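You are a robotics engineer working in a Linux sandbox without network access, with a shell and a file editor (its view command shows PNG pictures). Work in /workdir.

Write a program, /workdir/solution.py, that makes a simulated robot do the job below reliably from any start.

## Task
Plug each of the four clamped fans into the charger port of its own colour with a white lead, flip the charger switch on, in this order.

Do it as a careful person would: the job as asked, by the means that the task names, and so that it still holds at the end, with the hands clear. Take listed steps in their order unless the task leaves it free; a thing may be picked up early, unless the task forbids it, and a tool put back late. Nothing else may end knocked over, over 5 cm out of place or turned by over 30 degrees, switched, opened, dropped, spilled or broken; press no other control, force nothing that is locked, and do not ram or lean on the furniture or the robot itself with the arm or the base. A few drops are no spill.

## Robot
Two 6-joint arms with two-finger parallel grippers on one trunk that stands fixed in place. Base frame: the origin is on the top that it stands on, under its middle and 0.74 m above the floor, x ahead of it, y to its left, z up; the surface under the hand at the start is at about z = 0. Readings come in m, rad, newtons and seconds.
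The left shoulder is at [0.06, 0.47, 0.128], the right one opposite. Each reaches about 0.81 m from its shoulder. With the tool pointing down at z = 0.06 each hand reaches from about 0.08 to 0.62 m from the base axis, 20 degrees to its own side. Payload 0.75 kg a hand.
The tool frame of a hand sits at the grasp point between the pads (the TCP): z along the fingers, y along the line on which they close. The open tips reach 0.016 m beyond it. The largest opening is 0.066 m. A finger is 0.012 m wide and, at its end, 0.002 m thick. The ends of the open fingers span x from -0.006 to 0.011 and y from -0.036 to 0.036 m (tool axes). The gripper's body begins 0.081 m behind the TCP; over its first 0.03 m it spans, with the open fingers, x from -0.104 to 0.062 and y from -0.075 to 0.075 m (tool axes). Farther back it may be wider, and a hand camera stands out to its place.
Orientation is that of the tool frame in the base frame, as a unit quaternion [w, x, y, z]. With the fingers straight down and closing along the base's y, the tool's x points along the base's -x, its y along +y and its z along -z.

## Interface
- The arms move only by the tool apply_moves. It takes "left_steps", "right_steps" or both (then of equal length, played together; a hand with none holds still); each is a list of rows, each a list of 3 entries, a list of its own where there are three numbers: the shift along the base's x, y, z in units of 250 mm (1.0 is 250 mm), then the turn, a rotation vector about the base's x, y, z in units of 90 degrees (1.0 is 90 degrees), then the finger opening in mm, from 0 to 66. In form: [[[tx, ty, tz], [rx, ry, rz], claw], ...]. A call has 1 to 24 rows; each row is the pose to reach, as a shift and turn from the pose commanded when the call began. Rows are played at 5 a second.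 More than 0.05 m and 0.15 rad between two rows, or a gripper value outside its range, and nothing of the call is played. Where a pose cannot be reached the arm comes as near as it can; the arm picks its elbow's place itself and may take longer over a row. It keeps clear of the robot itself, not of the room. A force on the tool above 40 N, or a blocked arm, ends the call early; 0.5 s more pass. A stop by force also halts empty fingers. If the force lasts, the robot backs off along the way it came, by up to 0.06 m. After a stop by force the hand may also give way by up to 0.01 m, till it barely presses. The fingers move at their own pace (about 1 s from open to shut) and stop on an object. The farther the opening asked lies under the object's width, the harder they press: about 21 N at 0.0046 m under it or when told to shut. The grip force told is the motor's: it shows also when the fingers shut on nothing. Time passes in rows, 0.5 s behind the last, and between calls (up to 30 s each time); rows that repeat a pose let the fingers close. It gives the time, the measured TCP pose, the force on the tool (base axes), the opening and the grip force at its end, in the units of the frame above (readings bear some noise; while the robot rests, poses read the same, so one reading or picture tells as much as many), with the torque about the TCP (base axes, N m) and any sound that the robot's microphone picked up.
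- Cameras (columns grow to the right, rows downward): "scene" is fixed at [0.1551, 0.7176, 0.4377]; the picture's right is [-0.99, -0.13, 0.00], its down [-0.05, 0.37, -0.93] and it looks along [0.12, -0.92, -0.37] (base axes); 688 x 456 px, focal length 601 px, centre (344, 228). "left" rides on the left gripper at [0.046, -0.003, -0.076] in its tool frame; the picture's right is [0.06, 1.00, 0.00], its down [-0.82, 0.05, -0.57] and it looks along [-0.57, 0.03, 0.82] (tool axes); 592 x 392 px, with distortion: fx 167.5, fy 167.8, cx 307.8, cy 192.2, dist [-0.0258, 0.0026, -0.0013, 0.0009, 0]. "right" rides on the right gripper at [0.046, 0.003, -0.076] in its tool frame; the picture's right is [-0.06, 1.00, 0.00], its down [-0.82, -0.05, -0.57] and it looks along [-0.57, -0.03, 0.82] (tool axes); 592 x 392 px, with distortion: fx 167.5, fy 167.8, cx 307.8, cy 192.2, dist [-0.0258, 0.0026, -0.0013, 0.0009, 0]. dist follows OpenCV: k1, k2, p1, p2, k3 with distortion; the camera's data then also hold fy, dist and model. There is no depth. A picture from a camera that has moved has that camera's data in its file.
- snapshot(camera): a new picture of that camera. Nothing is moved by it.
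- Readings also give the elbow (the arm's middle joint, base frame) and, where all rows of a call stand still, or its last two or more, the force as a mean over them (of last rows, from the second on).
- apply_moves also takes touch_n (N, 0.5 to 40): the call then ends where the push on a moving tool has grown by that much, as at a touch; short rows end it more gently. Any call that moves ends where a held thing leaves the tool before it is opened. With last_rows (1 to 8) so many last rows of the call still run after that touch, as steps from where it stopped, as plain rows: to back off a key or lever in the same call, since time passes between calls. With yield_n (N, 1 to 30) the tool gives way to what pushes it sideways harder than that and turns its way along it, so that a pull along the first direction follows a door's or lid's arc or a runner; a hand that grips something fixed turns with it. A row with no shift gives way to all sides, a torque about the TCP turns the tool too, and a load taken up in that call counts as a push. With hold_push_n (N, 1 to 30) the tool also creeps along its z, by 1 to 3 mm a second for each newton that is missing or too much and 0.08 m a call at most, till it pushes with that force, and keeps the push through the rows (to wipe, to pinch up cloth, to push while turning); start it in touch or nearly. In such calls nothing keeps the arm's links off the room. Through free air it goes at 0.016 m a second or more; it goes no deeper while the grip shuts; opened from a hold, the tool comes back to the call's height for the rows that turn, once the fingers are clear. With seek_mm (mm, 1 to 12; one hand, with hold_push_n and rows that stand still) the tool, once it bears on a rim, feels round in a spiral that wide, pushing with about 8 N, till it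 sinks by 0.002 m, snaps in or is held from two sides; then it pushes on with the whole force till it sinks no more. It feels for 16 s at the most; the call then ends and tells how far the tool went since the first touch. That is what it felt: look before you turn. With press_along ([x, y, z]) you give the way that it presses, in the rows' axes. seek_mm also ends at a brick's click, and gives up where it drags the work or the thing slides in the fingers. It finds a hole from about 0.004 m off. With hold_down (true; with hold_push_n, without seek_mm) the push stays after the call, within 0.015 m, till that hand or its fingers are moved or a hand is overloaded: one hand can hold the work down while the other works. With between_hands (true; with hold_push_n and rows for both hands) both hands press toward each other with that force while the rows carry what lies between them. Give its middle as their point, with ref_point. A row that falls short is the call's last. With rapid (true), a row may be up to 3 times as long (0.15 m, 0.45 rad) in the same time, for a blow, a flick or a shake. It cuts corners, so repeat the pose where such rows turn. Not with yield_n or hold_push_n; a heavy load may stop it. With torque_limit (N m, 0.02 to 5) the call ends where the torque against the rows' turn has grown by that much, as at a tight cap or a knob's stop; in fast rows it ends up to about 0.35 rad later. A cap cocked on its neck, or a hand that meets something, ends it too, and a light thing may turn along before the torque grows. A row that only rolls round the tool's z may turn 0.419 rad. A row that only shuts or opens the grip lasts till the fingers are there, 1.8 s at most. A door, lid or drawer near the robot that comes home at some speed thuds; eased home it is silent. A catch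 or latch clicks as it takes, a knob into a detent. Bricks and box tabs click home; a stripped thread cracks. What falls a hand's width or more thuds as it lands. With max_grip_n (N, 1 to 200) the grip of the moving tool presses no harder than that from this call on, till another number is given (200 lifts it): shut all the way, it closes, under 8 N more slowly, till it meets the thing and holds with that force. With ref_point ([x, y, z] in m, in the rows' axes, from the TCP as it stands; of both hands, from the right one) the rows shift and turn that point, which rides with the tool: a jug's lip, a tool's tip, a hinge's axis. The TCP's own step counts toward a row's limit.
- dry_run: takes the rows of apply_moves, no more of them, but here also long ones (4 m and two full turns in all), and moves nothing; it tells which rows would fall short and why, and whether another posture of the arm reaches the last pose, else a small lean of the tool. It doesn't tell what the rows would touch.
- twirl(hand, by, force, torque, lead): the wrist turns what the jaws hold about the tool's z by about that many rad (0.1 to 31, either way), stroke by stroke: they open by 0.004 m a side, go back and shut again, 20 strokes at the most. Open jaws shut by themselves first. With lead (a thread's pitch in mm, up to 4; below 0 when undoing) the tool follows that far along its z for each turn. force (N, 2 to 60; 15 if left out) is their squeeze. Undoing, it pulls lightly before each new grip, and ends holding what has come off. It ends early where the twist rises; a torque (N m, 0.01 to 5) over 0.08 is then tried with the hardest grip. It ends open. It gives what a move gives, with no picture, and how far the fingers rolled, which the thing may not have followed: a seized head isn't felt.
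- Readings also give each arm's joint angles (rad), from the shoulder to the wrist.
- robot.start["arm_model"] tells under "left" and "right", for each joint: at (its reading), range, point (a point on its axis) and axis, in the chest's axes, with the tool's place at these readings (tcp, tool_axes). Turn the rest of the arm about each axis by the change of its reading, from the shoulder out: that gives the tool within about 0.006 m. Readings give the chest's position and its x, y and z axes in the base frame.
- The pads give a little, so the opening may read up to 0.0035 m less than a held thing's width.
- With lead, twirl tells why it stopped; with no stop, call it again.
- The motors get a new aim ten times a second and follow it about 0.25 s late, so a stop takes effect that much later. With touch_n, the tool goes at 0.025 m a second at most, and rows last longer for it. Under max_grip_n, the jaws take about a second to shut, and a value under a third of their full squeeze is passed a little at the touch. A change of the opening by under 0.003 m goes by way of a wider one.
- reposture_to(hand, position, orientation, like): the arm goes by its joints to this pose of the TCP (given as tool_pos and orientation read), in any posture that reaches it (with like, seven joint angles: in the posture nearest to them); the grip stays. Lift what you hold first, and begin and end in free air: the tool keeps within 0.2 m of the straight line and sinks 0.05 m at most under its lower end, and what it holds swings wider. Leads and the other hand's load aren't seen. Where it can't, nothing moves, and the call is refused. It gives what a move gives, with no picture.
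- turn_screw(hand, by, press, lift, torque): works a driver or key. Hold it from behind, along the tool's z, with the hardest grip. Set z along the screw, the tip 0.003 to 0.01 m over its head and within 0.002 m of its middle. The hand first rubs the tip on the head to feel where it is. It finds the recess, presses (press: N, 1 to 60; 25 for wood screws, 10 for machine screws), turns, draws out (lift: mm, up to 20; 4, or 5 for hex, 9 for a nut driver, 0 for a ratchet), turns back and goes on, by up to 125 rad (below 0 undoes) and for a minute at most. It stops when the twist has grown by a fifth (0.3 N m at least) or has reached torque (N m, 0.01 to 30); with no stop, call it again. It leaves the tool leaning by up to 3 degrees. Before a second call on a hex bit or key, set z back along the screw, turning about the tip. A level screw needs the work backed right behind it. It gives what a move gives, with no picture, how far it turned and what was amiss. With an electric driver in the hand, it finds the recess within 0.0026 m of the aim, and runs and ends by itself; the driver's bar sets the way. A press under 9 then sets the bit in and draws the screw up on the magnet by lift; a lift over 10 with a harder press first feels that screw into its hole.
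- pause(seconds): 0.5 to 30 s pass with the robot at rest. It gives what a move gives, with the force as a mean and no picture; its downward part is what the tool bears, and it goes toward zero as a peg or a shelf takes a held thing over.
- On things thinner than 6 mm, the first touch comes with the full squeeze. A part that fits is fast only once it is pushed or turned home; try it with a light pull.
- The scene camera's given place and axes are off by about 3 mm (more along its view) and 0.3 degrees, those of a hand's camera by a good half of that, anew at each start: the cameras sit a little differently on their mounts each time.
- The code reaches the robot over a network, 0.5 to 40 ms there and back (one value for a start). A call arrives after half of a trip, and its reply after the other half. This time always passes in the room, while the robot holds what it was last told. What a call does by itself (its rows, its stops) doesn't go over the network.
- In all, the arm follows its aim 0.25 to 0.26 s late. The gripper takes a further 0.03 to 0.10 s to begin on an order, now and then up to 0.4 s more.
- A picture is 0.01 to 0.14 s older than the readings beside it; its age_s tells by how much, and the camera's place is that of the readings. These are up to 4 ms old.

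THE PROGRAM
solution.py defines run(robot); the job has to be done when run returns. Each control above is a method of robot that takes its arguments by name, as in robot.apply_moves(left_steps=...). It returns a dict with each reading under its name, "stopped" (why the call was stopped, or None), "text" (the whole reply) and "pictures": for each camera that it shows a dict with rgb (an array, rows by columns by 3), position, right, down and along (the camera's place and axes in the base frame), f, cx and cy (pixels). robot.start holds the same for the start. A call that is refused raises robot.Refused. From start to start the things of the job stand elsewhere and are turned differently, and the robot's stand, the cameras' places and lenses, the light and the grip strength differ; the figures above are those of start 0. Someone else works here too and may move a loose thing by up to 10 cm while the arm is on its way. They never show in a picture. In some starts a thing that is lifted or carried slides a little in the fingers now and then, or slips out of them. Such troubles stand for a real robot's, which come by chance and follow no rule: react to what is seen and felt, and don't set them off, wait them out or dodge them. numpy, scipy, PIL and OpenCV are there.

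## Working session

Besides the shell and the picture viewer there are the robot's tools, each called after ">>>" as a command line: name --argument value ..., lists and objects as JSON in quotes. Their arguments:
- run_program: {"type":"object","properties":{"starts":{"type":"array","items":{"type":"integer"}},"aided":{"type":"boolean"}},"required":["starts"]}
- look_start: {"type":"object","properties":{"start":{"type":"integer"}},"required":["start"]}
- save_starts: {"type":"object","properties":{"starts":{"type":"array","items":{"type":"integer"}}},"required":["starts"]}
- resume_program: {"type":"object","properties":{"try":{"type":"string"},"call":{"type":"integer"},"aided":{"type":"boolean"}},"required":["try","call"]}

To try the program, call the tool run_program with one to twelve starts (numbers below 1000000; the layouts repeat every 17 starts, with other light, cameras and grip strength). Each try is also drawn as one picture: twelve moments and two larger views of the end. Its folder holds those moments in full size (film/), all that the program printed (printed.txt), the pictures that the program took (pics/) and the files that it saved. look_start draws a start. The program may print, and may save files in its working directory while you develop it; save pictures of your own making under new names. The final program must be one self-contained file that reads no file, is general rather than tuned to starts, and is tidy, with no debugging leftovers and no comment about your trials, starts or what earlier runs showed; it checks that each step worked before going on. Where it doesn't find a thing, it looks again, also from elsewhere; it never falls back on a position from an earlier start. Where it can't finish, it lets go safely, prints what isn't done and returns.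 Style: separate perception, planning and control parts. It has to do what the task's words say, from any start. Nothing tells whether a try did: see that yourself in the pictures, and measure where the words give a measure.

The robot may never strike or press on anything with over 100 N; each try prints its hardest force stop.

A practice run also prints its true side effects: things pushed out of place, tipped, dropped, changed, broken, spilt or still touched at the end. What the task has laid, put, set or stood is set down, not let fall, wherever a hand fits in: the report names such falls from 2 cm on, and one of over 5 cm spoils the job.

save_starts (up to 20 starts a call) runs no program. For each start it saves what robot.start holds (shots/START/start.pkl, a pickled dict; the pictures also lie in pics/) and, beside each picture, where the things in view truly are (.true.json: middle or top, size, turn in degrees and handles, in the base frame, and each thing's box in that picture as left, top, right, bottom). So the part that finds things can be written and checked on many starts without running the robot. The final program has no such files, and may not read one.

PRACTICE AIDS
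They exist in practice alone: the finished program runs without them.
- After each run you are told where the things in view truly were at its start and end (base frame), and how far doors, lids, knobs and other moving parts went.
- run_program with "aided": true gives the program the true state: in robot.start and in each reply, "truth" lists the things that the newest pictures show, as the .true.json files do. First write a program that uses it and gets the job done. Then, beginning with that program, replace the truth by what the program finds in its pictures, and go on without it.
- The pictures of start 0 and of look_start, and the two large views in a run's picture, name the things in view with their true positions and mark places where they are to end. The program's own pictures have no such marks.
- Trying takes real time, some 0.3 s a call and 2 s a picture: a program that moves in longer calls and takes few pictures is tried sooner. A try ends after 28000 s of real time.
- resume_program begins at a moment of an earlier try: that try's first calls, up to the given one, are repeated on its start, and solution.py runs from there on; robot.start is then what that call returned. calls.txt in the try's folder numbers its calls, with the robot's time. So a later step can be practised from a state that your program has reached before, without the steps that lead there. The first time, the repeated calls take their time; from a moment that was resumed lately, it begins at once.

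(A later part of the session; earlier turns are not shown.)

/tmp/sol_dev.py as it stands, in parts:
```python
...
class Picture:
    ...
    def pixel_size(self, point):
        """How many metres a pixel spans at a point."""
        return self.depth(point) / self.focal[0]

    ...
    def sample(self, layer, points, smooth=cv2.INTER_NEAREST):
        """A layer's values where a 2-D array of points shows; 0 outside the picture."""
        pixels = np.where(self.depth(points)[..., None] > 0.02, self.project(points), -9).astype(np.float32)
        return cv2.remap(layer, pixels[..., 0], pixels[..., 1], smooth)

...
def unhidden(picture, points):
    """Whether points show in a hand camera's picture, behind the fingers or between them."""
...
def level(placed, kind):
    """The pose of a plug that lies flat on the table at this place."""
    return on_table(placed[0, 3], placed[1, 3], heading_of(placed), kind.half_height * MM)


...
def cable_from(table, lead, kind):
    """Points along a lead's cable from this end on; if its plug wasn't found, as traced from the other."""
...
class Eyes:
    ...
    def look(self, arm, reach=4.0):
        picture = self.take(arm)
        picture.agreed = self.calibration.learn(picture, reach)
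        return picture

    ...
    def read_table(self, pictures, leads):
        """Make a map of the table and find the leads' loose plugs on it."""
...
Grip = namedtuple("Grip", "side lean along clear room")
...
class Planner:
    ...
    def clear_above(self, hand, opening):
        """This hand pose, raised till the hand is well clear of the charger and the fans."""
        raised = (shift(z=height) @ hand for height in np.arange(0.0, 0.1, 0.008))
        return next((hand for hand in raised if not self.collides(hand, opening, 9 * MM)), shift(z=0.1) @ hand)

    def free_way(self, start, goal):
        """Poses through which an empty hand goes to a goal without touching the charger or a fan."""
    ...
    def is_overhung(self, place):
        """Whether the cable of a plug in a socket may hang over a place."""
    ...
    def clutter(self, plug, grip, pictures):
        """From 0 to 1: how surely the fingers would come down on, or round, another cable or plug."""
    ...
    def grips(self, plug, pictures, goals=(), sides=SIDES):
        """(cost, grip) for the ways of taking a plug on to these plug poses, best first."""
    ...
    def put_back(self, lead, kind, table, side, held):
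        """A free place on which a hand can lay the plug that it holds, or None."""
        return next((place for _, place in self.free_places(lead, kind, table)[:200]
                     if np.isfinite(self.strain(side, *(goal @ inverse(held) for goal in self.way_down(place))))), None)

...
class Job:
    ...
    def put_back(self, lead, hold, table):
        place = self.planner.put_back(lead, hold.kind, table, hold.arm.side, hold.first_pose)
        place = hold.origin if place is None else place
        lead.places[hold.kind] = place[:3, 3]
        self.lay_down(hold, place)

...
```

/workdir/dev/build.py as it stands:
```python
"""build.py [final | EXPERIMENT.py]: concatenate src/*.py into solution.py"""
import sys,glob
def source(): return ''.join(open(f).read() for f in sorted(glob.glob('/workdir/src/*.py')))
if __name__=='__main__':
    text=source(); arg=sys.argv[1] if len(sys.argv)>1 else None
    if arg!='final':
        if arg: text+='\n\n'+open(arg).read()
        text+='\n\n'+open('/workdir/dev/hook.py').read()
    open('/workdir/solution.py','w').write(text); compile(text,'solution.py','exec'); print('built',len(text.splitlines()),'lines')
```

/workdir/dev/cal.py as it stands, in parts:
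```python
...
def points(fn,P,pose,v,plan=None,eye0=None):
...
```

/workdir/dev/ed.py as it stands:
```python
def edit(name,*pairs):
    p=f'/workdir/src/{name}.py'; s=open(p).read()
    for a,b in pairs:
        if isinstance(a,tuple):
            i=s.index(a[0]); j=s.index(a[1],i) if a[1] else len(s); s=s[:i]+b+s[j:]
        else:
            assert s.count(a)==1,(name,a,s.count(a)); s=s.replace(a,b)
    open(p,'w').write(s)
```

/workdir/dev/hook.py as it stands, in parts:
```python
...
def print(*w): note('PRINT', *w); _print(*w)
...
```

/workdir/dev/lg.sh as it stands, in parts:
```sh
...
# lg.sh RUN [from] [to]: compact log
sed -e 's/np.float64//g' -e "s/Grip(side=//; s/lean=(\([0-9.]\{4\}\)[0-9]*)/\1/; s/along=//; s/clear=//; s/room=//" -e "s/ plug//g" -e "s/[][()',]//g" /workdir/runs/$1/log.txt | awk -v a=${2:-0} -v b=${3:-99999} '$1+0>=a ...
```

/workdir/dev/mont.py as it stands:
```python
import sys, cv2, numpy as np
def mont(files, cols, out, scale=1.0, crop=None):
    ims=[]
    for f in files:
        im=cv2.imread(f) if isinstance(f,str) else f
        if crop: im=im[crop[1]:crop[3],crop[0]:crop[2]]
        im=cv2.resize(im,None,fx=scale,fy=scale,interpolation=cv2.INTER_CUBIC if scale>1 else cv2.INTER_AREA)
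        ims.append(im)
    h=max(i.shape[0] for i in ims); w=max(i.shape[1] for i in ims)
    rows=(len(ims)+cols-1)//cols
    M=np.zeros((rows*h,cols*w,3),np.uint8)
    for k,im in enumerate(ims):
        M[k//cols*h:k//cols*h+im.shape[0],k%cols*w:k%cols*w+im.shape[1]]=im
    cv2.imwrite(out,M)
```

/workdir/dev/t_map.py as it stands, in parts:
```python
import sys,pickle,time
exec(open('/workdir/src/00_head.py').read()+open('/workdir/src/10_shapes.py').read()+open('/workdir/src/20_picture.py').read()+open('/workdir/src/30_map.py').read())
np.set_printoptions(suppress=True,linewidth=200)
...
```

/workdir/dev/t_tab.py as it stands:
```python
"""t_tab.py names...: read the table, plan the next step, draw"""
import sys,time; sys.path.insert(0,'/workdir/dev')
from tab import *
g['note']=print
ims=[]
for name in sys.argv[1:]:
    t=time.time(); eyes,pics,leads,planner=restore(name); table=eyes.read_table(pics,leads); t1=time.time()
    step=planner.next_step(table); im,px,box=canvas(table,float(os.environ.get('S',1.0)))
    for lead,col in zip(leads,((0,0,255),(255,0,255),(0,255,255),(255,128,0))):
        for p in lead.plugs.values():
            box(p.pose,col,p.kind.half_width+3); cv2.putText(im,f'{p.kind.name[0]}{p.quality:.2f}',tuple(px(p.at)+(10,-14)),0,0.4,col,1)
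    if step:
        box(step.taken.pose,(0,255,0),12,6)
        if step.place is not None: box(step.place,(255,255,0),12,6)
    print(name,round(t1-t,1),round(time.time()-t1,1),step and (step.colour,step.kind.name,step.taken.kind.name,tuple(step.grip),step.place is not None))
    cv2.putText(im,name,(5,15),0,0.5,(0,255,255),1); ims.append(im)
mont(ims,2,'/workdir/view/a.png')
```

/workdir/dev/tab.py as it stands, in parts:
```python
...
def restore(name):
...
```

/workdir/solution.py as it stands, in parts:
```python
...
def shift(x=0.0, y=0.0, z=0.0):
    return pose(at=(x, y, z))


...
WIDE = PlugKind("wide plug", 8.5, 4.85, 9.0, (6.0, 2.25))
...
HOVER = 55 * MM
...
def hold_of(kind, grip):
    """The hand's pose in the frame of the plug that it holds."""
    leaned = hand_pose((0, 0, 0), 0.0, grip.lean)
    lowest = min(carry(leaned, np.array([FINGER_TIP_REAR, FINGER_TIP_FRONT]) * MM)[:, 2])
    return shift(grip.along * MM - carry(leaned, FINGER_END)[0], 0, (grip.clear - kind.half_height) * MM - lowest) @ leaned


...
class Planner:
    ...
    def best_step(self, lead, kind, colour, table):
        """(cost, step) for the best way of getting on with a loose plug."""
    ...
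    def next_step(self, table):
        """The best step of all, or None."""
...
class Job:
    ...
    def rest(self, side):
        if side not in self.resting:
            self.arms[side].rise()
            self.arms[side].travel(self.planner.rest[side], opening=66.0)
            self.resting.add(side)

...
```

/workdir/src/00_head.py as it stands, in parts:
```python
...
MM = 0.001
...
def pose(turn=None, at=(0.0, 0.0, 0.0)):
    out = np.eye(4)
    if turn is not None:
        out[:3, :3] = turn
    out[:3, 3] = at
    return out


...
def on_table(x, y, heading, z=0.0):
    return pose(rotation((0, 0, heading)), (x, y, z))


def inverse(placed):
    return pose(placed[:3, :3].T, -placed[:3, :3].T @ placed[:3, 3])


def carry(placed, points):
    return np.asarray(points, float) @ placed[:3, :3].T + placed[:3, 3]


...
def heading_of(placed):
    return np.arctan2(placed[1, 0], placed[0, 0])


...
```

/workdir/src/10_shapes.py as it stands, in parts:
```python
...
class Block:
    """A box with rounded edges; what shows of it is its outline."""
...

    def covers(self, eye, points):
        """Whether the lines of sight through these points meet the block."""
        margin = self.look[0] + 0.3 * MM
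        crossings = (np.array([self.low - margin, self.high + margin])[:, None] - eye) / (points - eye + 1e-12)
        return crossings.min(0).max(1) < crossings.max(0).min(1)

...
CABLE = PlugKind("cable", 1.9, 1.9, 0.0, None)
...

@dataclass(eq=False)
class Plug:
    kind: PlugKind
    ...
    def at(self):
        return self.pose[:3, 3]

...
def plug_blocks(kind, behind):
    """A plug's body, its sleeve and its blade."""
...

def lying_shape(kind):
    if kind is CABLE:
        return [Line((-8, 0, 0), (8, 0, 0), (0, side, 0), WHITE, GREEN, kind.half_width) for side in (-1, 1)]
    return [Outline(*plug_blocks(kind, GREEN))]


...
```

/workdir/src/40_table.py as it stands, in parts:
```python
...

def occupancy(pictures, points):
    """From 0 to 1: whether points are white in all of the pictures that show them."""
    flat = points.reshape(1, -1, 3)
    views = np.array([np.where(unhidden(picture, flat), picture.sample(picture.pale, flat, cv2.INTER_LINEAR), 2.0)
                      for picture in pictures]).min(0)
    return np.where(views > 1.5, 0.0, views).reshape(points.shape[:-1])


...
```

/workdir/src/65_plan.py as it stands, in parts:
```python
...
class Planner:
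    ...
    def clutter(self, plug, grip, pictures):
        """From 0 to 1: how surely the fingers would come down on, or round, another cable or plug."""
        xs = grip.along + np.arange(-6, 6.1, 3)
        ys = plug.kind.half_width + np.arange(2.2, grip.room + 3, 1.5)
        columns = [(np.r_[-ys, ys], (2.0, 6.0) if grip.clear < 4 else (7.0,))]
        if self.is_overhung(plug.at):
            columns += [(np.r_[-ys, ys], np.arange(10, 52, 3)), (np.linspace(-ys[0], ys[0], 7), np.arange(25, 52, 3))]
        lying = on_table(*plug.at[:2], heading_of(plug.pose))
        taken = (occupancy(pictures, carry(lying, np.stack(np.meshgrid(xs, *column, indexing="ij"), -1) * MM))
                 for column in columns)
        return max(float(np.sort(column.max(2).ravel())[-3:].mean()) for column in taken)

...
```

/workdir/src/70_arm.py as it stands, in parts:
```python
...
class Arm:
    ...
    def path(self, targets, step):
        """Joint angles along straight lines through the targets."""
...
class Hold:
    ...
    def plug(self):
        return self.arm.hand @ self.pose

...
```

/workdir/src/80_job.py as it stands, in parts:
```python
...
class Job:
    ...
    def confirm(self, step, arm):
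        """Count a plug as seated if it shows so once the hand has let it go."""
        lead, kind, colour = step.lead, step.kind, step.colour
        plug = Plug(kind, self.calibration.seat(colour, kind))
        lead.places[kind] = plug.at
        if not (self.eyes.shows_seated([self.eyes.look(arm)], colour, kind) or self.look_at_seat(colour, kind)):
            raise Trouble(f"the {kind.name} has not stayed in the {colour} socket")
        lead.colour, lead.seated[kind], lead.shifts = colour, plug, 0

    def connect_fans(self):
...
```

View /workdir/view/a.png

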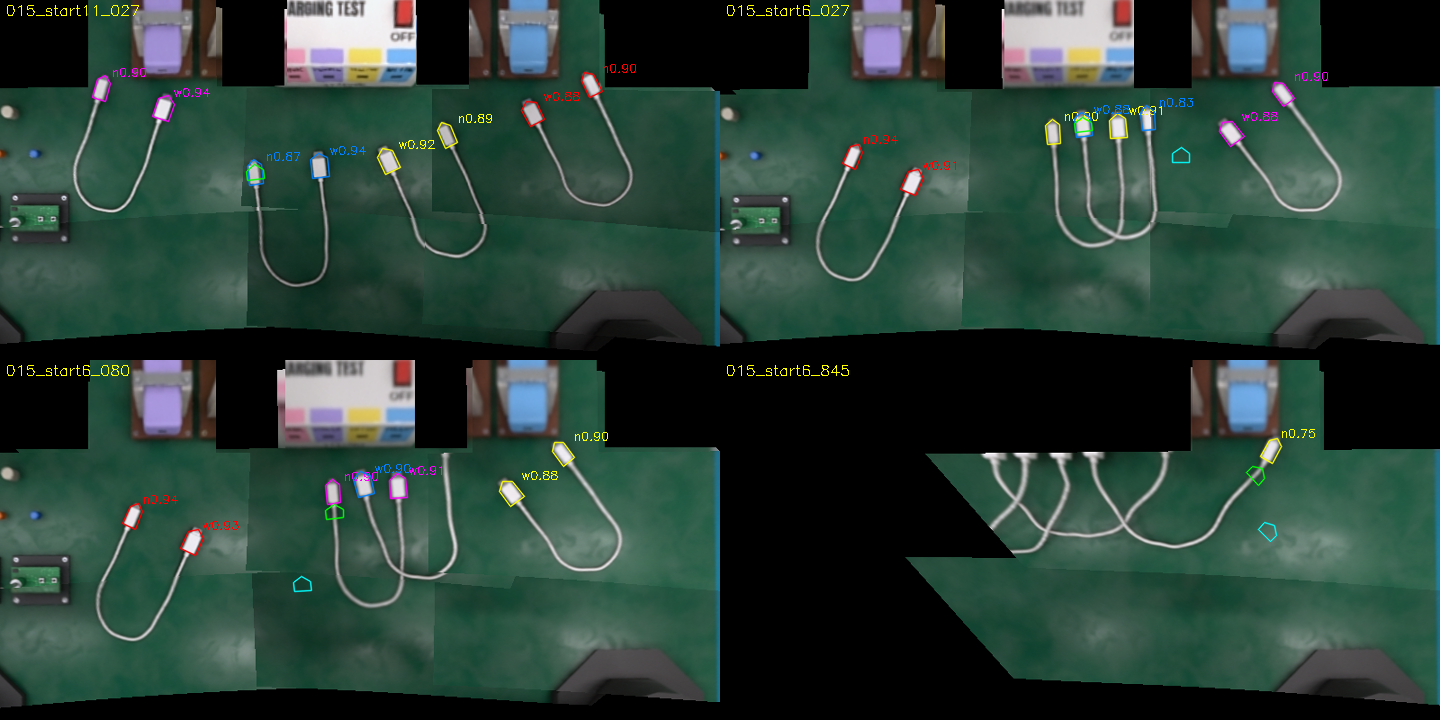

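```bash
cd /workdir; export OMP_NUM_THREADS=1 OPENBLAS_NUM_THREADS=1; cat > dev/t_clut.py <<'E'
import sys,time,glob; sys.path.insert(0,'/workdir/dev')
from tab import *
for name in sys.argv[1:]:
    eyes,pics,leads,planner=restore(name); table=eyes.read_table(pics,leads); print(name,len(pics))
    for l in leads:
        for p in l.plugs.values():
            vis=[round(float(np.degrees(np.arctan2(*carry(inverse(level(p.pose,p.kind)),q.pose[:3,3])[1:])))) for q in pics if unhidden(q,p.at)]
            print('  ',p.kind.name[0],p.at[:2].round(3),planner.is_overhung(p.at),[round(planner.clutter(p,Grip(None,0,a,c,r),pics),2) for a,c,r in ((-3,1.3,4.5),(-7,1.3,4.5),(-3,1.3,3),(-3,4.4,4.5))],vis)
E
python dev/t_clut.py 015_start6_080 015_start6_027 015_start11_027
```

```text
015_start6_080 6
   n [0.353 0.215] False [0.43, 0.43, 0.43, 0.33] [-46, -22, -8]
   w [0.317 0.133] False [0.14, 0.13, 0.14, 0.14] [-35, -4, 11]
   n [ 0.386 -0.063] False [0.68, 0.64, 0.68, 0.67] [-46, -2, 0, 42]
   w [ 0.393 -0.154] False [0.58, 0.57, 0.58, 0.67] [-34, 17, 19, 51]
   n [ 0.441 -0.383] False [0.97, 0.95, 0.97, 0.9] [34, 20, 49]
   w [ 0.386 -0.311] False [0.63, 0.56, 0.63, 0.49] [20, 1, 39]
   w [ 0.396 -0.106] False [0.6, 0.57, 0.6, 0.64] [-39, 9, 16, 47]
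015_start6_027 6
   n [0.352 0.215] False [0.41, 0.41, 0.41, 0.26] [-20, -8, -46]
   w [0.317 0.133] False [0.13, 0.13, 0.13, 0.07] [-3, 11, -35]
   n [ 0.44  -0.384] False [0.9, 0.88, 0.9, 0.92] [35, 19, 49]
   w [ 0.385 -0.311] False [0.57, 0.49, 0.57, 0.44] [20, 1, 39]
   n [ 0.385 -0.063] False [0.71, 0.68, 0.71, 0.67] [42, -45, -3, 1]
   w [ 0.393 -0.154] False [0.61, 0.61, 0.61, 0.69] [51, -34, 17, 19]
   n [ 0.404 -0.195] False [0.78, 0.79, 0.78, 0.88] [54, -27, 25]
   w [ 0.395 -0.105] False [0.56, 0.55, 0.56, 0.6] [47, -40, 7, 10]
015_start11_027 6
   n [ 0.449 -0.425] False [0.98, 0.98, 0.98, 0.92] [36, 25]
   w [ 0.409 -0.344] False [0.44, 0.46, 0.44, 0.22] [22, 8, 45]
   n [0.443 0.256] False [0.94, 0.88, 0.94, 0.86] [-30, -22, -53]
   w [0.415 0.17 ] False [0.48, 0.44, 0.48, 0.28] [-15, -4, -45]
   n [ 0.379 -0.225] False [0.42, 0.35, 0.42, 0.37] [55, -18, 30]
   w [ 0.343 -0.143] False [0.19, 0.14, 0.19, 0.24] [47, -33, 13, 25]
   n [0.326 0.042] False [0.2, 0.18, 0.2, 0.11] [26, -25]
   w [ 0.335 -0.048] False [0.15, 0.14, 0.15, 0.16] [39, -47, -7, -3]
```

```bash
cd /workdir; export OMP_NUM_THREADS=1 OPENBLAS_NUM_THREADS=1; cat > /tmp/e1.py <<'E'
import sys; sys.path.insert(0,'/workdir/dev')
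from ed import edit
edit('10_shapes',
('''    def covers(self, eye, points):
        """Whether the lines of sight through these points meet the block."""
        margin = self.look[0] + 0.3 * MM
''','''    def covers(self, eye, points, margin=0.3 * MM):
        """Whether the lines of sight through these points meet the block."""
        margin += self.look[0]
'''))
edit('40_table',
(('def occupancy(','@dataclass(eq=False)\nclass Lead'),'''def occupancy(pictures, points, plug=None):
    """From 0 to 1: whether points are white in all of the pictures that show them clear of this plug."""
    flat, least = points.reshape(-1, 3), np.inf
    for picture in pictures:
        shown = unhidden(picture, flat)
        if plug:
            local, blur = inverse(plug.pose), 1.7 * picture.pixel_size(plug.at)
            for block in own_blocks(plug.kind):
                shown &= ~block.covers(carry(local, picture.pose[:3, 3]), carry(local, flat), blur)
        least = np.minimum(least, np.where(shown, picture.sample(picture.pale, flat[None], cv2.INTER_LINEAR)[0], np.inf))
    return np.where(np.isfinite(least), least, 0.0).reshape(points.shape[:-1])


'''))
edit('10_shapes',
('''def lying_shape(kind):''','''def own_blocks(kind):
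    """The room that a plug with the first part of its cable, or a piece of cable, takes up."""
    radius = CABLE.half_width
    if kind is CABLE:
        return [Block((-40, -radius, -radius), (40, radius, radius))]
    return [*plug_blocks(kind, 0), Block((-55, -radius, -kind.half_height), (0, radius, radius))]


def lying_shape(kind):'''))
edit('65_plan',
('''indexing="ij"), -1) * MM))
                 for column in columns)''','''indexing="ij"), -1) * MM), plug)
                 for column in columns)'''),
('np.arange(2.2, grip.room + 3, 1.5)','np.arange(2.2, grip.room + 3.1, 1.3)'))
E
python /tmp/e1.py; python dev/t_clut.py 015_start6_080 015_start11_027 015_start6_249 015_start6_313 015_start19_268
```

```text
015_start6_080 6
   n [0.353 0.215] False [0.0, 0.0, 0.0, 0.01] [-46, -22, -8]
   w [0.317 0.133] False [0.0, 0.0, 0.0, 0.0] [-35, -4, 11]
   n [ 0.386 -0.063] False [0.27, 0.21, 0.27, 0.27] [-46, -2, 0, 42]
   w [ 0.393 -0.154] False [0.01, 0.0, 0.01, 0.0] [-34, 17, 19, 51]
   n [ 0.441 -0.383] False [0.01, 0.01, 0.01, 0.02] [34, 20, 49]
   w [ 0.386 -0.311] False [0.13, 0.08, 0.13, 0.05] [20, 1, 39]
   w [ 0.396 -0.106] False [0.06, 0.07, 0.06, 0.0] [-39, 9, 16, 47]
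015_start11_027 6
   n [ 0.449 -0.425] False [0.0, 0.0, 0.0, 0.0] [36, 25]
   w [ 0.409 -0.344] False [0.0, 0.0, 0.0, 0.0] [22, 8, 45]
   n [0.443 0.256] False [0.05, 0.04, 0.0, 0.06] [-30, -22, -53]
   w [0.415 0.17 ] False [0.01, 0.01, 0.01, 0.01] [-15, -4, -45]
   n [ 0.379 -0.225] False [0.0, 0.0, 0.0, 0.0] [55, -18, 30]
   w [ 0.343 -0.143] False [0.0, 0.0, 0.0, 0.0] [47, -33, 13, 25]
   n [0.326 0.042] False [0.13, 0.21, 0.11, 0.11] [26, -25]
   w [ 0.335 -0.048] False [0.0, 0.0, 0.0, 0.0] [39, -47, -7, -3]
015_start6_249 6
   n [0.353 0.215] False [0.0, 0.01, 0.0, 0.01] [-46, -22, -9]
   w [0.317 0.133] False [0.0, 0.0, 0.0, 0.0] [-35, -4, 10]
   n [ 0.355 -0.001] True [0.61, 0.26, 0.61, 0.61] [-51, -15, -8, 33]
   w [ 0.393 -0.153] False [0.29, 0.01, 0.21, 0.28] [-35, 16, 15, 50]
   n [ 0.44  -0.384] False [0.0, 0.0, 0.0, 0.01] [35, 20, 49]
   w [ 0.386 -0.312] False [0.08, 0.07, 0.08, 0.05] [20, 1, 39]
   n [ 0.43 -0.19] False [0.96, 0.97, 0.96, 0.92] [-32, 4, 37]
015_start6_313 6
   n [0.353 0.215] False [0.0, 0.0, 0.0, 0.0] [-21, -9, -46]
   w [0.317 0.133] True [0.43, 0.42, 0.43, 0.43] [-4, 11, -34]
   w [ 0.389 -0.129] False [0.88, 0.66, 0.11, 0.91] [35, -34, 0, -22]
   n [ 0.44  -0.384] False [0.0, 0.0, 0.0, 0.0] [36, 19, 49]
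   w [ 0.385 -0.312] False [0.1, 0.1, 0.1, 0.05] [21, 1, 39]
   n [ 0.418 -0.14 ] False [1.0, 1.0, 0.97, 0.95] [22, -33, -7, -31]
   w [0.426 0.053] True [0.54, 0.5, 0.09, 0.54] [24, -56, -26]
015_start19_268 10
   n [ 0.348 -0.068] True [0.99, 1.0, 0.99, 0.99] [-3, -18, 38, 11, -4, 48, -31]
   n [0.44 0.25] False [0.08, 0.07, 0.08, 0.02] [-50, -35, -22, -50, -20, -7]
   w [0.399 0.171] False [0.13, 0.15, 0.13, 0.13] [-42, -20, -4, -39, 13, -56]
```

```bash
cd /workdir; export OMP_NUM_THREADS=1 OPENBLAS_NUM_THREADS=1; cat > /tmp/e1.py <<'E'
import sys; sys.path.insert(0,'/workdir/dev')
from ed import edit
edit('65_plan',
(('        xs = grip.along + np.arange(-6','    def grips('),'''        ys = plug.kind.half_width + np.arange(2.2, grip.room + 3.1, 1.3)
        tips, shanks = grip.along + np.arange(-6, 6.1, 3), np.arange(-15, 12.1, 3)
        spaces = [(tips, np.r_[-ys, ys], (2.0, 6.0) if grip.clear < 4 else (7.0,))]
        if self.is_overhung(plug.at):
            spaces += [(tips, np.r_[-ys, ys], np.arange(10, 25, 3)),
                       (shanks, np.linspace(-ys[-1], ys[-1], 13), np.arange(22, 52, 3))]
        lying = on_table(*plug.at[:2], heading_of(plug.pose))
        taken = (occupancy(pictures, carry(lying, lattice(*space)), plug).max(2) for space in spaces)
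        return max(float(np.sort(space.ravel())[-3:].mean()) for space in taken)

'''),
('''        grid = np.stack(np.meshgrid(np.arange(-20, 21, 4), np.r_[-ys, ys], np.arange(3, 45, 4), indexing="ij"), -1) * MM
''','''        grid = lattice(np.arange(-20, 21, 4), np.r_[-ys, ys], np.arange(3, 45, 4))
'''))
edit('00_head',('def hand_pose(','''def lattice(xs, ys, zs):
    """All of the points, in metres, that have these coordinates in mm."""
    return np.stack(np.meshgrid(xs, ys, zs, indexing="ij"), -1) * MM


def hand_pose('''))
E
python /tmp/e1.py; python dev/t_clut.py 015_start6_249 | grep True; sed -i 's/^mont(ims,2,/mont([i[int(i.shape[0]*.12):int(i.shape[0]*.85)] for i in ims],int(os.environ.get("C",2)),/; s/(5,15),0,0.5/(5,int(im.shape[0]*.82)),0,0.5/' dev/t_tab.py; C=3 S=0.68 python dev/t_tab.py 013_start{13,3,4,5,7}_027 015_start{6,9,10,14,19}_027 015_start19_479 015_start19_607 2>&1 | grep -v joins | sed 's/np.float64//g' | cut -c1-150
```

```text
   n [ 0.355 -0.001] True [0.73, 0.73, 0.61, 0.73] [-51, -15, -8, 33]
 option pink narrow plug 0.0 ('narrow plug', False)
 order ['pink', 'blue', 'yellow', 'purple'] 3.0
 clear yellow wide plug 0.6 wide plug
013_start13_027 19.8 3.0 ('yellow', 'wide plug', 'wide plug', ('right', (0.20943951023931956), -3, 1.3, 4.5), True)
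 option yellow narrow plug 0.0 ('narrow plug', False)
 order ['yellow', 'pink', 'blue', 'purple'] 3.4
013_start3_027 12.7 1.1 ('yellow', 'narrow plug', 'narrow plug', ('left', (0.20943951023931956), -3, 1.3, 4.5), False)
 option pink narrow plug 0.0 ('narrow plug', False)
 order ['pink', 'blue', 'yellow', 'purple'] 6.0
 clear yellow wide plug 0.8 wide plug
013_start4_027 14.1 3.0 ('yellow', 'wide plug', 'wide plug', ('left', (0.20943951023931956), -3, 1.3, 4.5), True)
 option pink narrow plug 0.0 ('narrow plug', False)
 order ['pink', 'blue', 'yellow', 'purple'] 3.0
013_start5_027 12.5 1.6 ('pink', 'narrow plug', 'narrow plug', ('right', (0.20943951023931956), -3, 1.3, 4.5), False)
 option pink narrow plug 0.0 ('narrow plug', False)
 order ['pink', 'blue', 'yellow', 'purple'] 3.6
 clear yellow wide plug 0.5 wide plug
013_start7_027 14.6 5.1 ('yellow', 'wide plug', 'wide plug', ('left', (0.20943951023931956), -3, 1.3, 4.5), True)
 option yellow narrow plug 2.1 ('narrow plug', True)
 order ['yellow', 'pink', 'blue', 'purple'] 3.9
 clear pink wide plug 0.9 wide plug
015_start6_027 16.0 5.7 ('pink', 'wide plug', 'wide plug', ('right', (0.20943951023931956), -3, 1.3, 4.5), True)
 option yellow narrow plug 0.0 ('narrow plug', False)
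 order ['yellow', 'pink', 'blue', 'purple'] 6.0
 clear purple wide plug 0.7 wide plug
015_start9_027 17.9 6.1 ('purple', 'wide plug', 'wide plug', ('left', (0.20943951023931956), -3, 1.3, 4.5), True)
 option yellow narrow plug 0.0 ('narrow plug', False)
 order ['yellow', 'pink', 'blue', 'purple'] 3.4
 clear purple wide plug 0.7 wide plug
015_start10_027 12.1 5.6 ('purple', 'wide plug', 'wide plug', ('left', (0.20943951023931956), -3, 1.3, 4.5), True)
 option pink narrow plug 0.0 ('narrow plug', False)
 order ['pink', 'blue', 'yellow', 'purple'] 1.5
015_start14_027 14.3 2.5 ('pink', 'narrow plug', 'narrow plug', ('right', (0.20943951023931956), -3, 1.3, 4.5), False)
 option yellow narrow plug 0.6 ('narrow plug', False)
 order ['yellow', 'pink', 'blue', 'purple'] 2.5
 clear pink wide plug 0.4 wide plug
015_start19_027 10.8 3.6 ('pink', 'wide plug', 'wide plug', ('right', (0.20943951023931956), -3, 1.3, 4.5), True)
Traceback (most recent call last):
  File "/workdir/dev/t_tab.py", line 7, in <module>
    t=time.time(); eyes,pics,leads,planner=restore(name); table=eyes.read_table(pics,leads); t1=time.time()
                                           ~~~~~~~^^^^^^
  File "/workdir/dev/tab.py", line 7, in restore
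    s=pickle.load(open(f'/workdir/tables/{name}.pkl','rb')); st=s['start']
                  ~~~~^^^^^^^^^^^^^^^^^^^^^^^^^^^^^^^^^^^^
FileNotFoundError: [Errno 2] No such file or directory: '/workdir/tables/015_start19_479.pkl'
```

View /workdir/view/a.png

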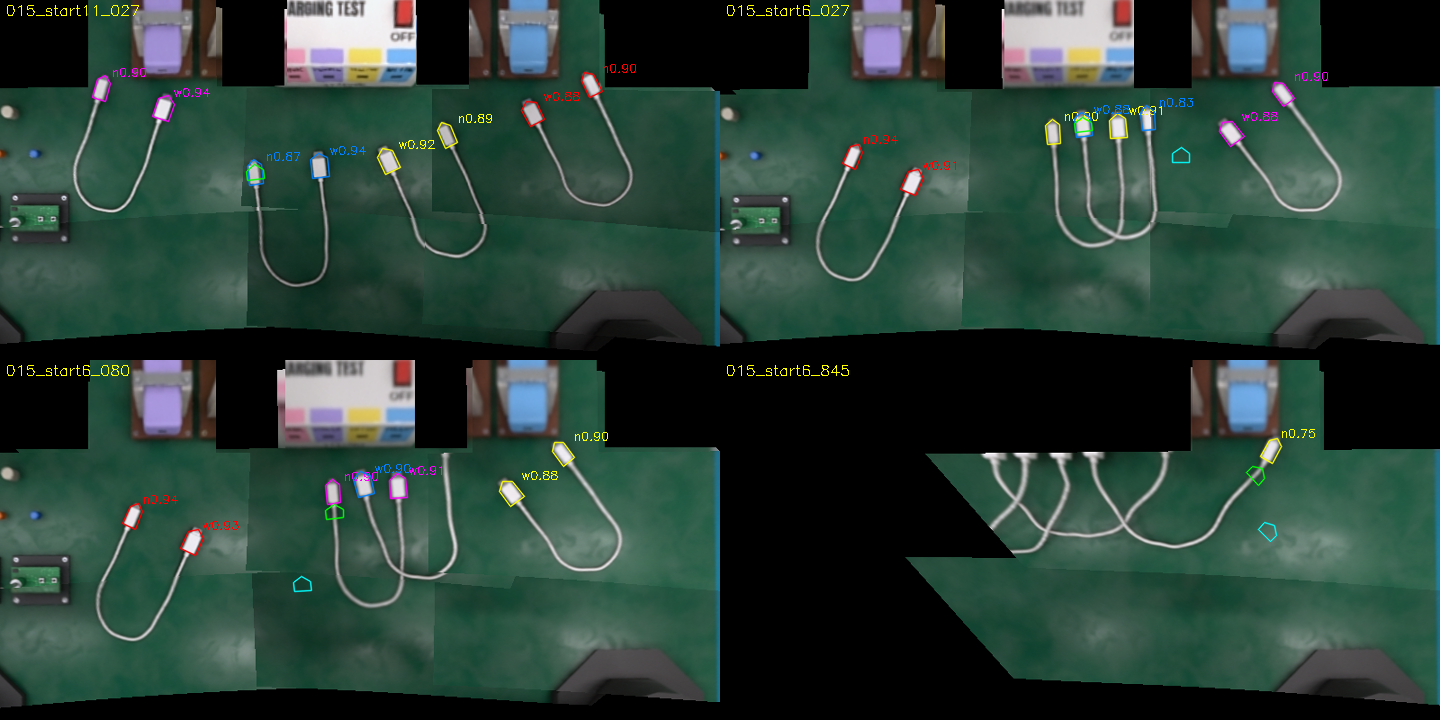

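```bash
cd /workdir; export OMP_NUM_THREADS=1 OPENBLAS_NUM_THREADS=1; cat > /tmp/e1.py <<'E'
import sys; sys.path.insert(0,'/workdir/dev')
from ed import edit
edit('80_job',
('''        lead.colour, lead.seated[kind], lead.shifts = colour, plug, 0
''','''        lead.colour, lead.seated[kind] = colour, plug
        for each in self.leads:
            each.shifts = 0
'''))
E
python /tmp/e1.py; pkill -f grab.py; python dev/build.py; python -m pyflakes solution.py 2>/dev/null | head; python - <<'E'
import sys; sys.path.insert(0,'/workdir/dev')
from tab import *
import time
eyes,pics,leads,planner=restore('015_start6_649'); table=eyes.read_table(pics,leads); step=planner.next_step(table); print(step.colour,step.kind.name,step.taken.kind.name,step.grip,step.place is None)
p=[l.plugs[WIDE] for l in leads if l.colour=='pink'][0]
h=shift(z=HOVER)@level(p.pose,WIDE)@hold_of(WIDE,Grip('right',0.61,-3,1.3,4.5)); h2=planner.clear_above(h,66.); print(h[:3,3],h2[:3,3],[s[:3,3] for s in planner.free_way(planner.rest['right'],h2)])
l=[l for l in leads if l.colour=='pink'][0]
print(planner.put_back(l,WIDE,table,'right',inverse(hold_of(WIDE,Grip('right',0.61,-3,1.3,4.5))))[:3,3])
del l.plugs[WIDE]; t=time.time(); c=cable_from(table,l,WIDE); print(c[0],p.tail,len(c)); step=planner.next_step(table); print(step.colour,step.kind.name,step.taken.kind.name,step.taken.at,time.time()-t)
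print(planner.best_step(l,WIDE,'pink',table)[0])
E
cp -r src bak/src_016
```

```text
built 2172 lines
pink wide plug wide plug Grip(side='right', lean=np.float64(0.6108652381980153), along=-3, clear=1.3, room=4.5) True
[0.42091786 0.02450723 0.07733398] [0.42091786 0.02450723 0.10133398] [array([0.42091786, 0.02450723, 0.10133398])]
[ 0.37207741 -0.14102829  0.00485   ]
[0.40842726 0.01104041 0.00765605] [0.41438832 0.01730137 0.00495343] 43
pink wide plug cable [0.40151656 0.00404165 0.0019    ] 9.555943489074707
4.496912092375381
```

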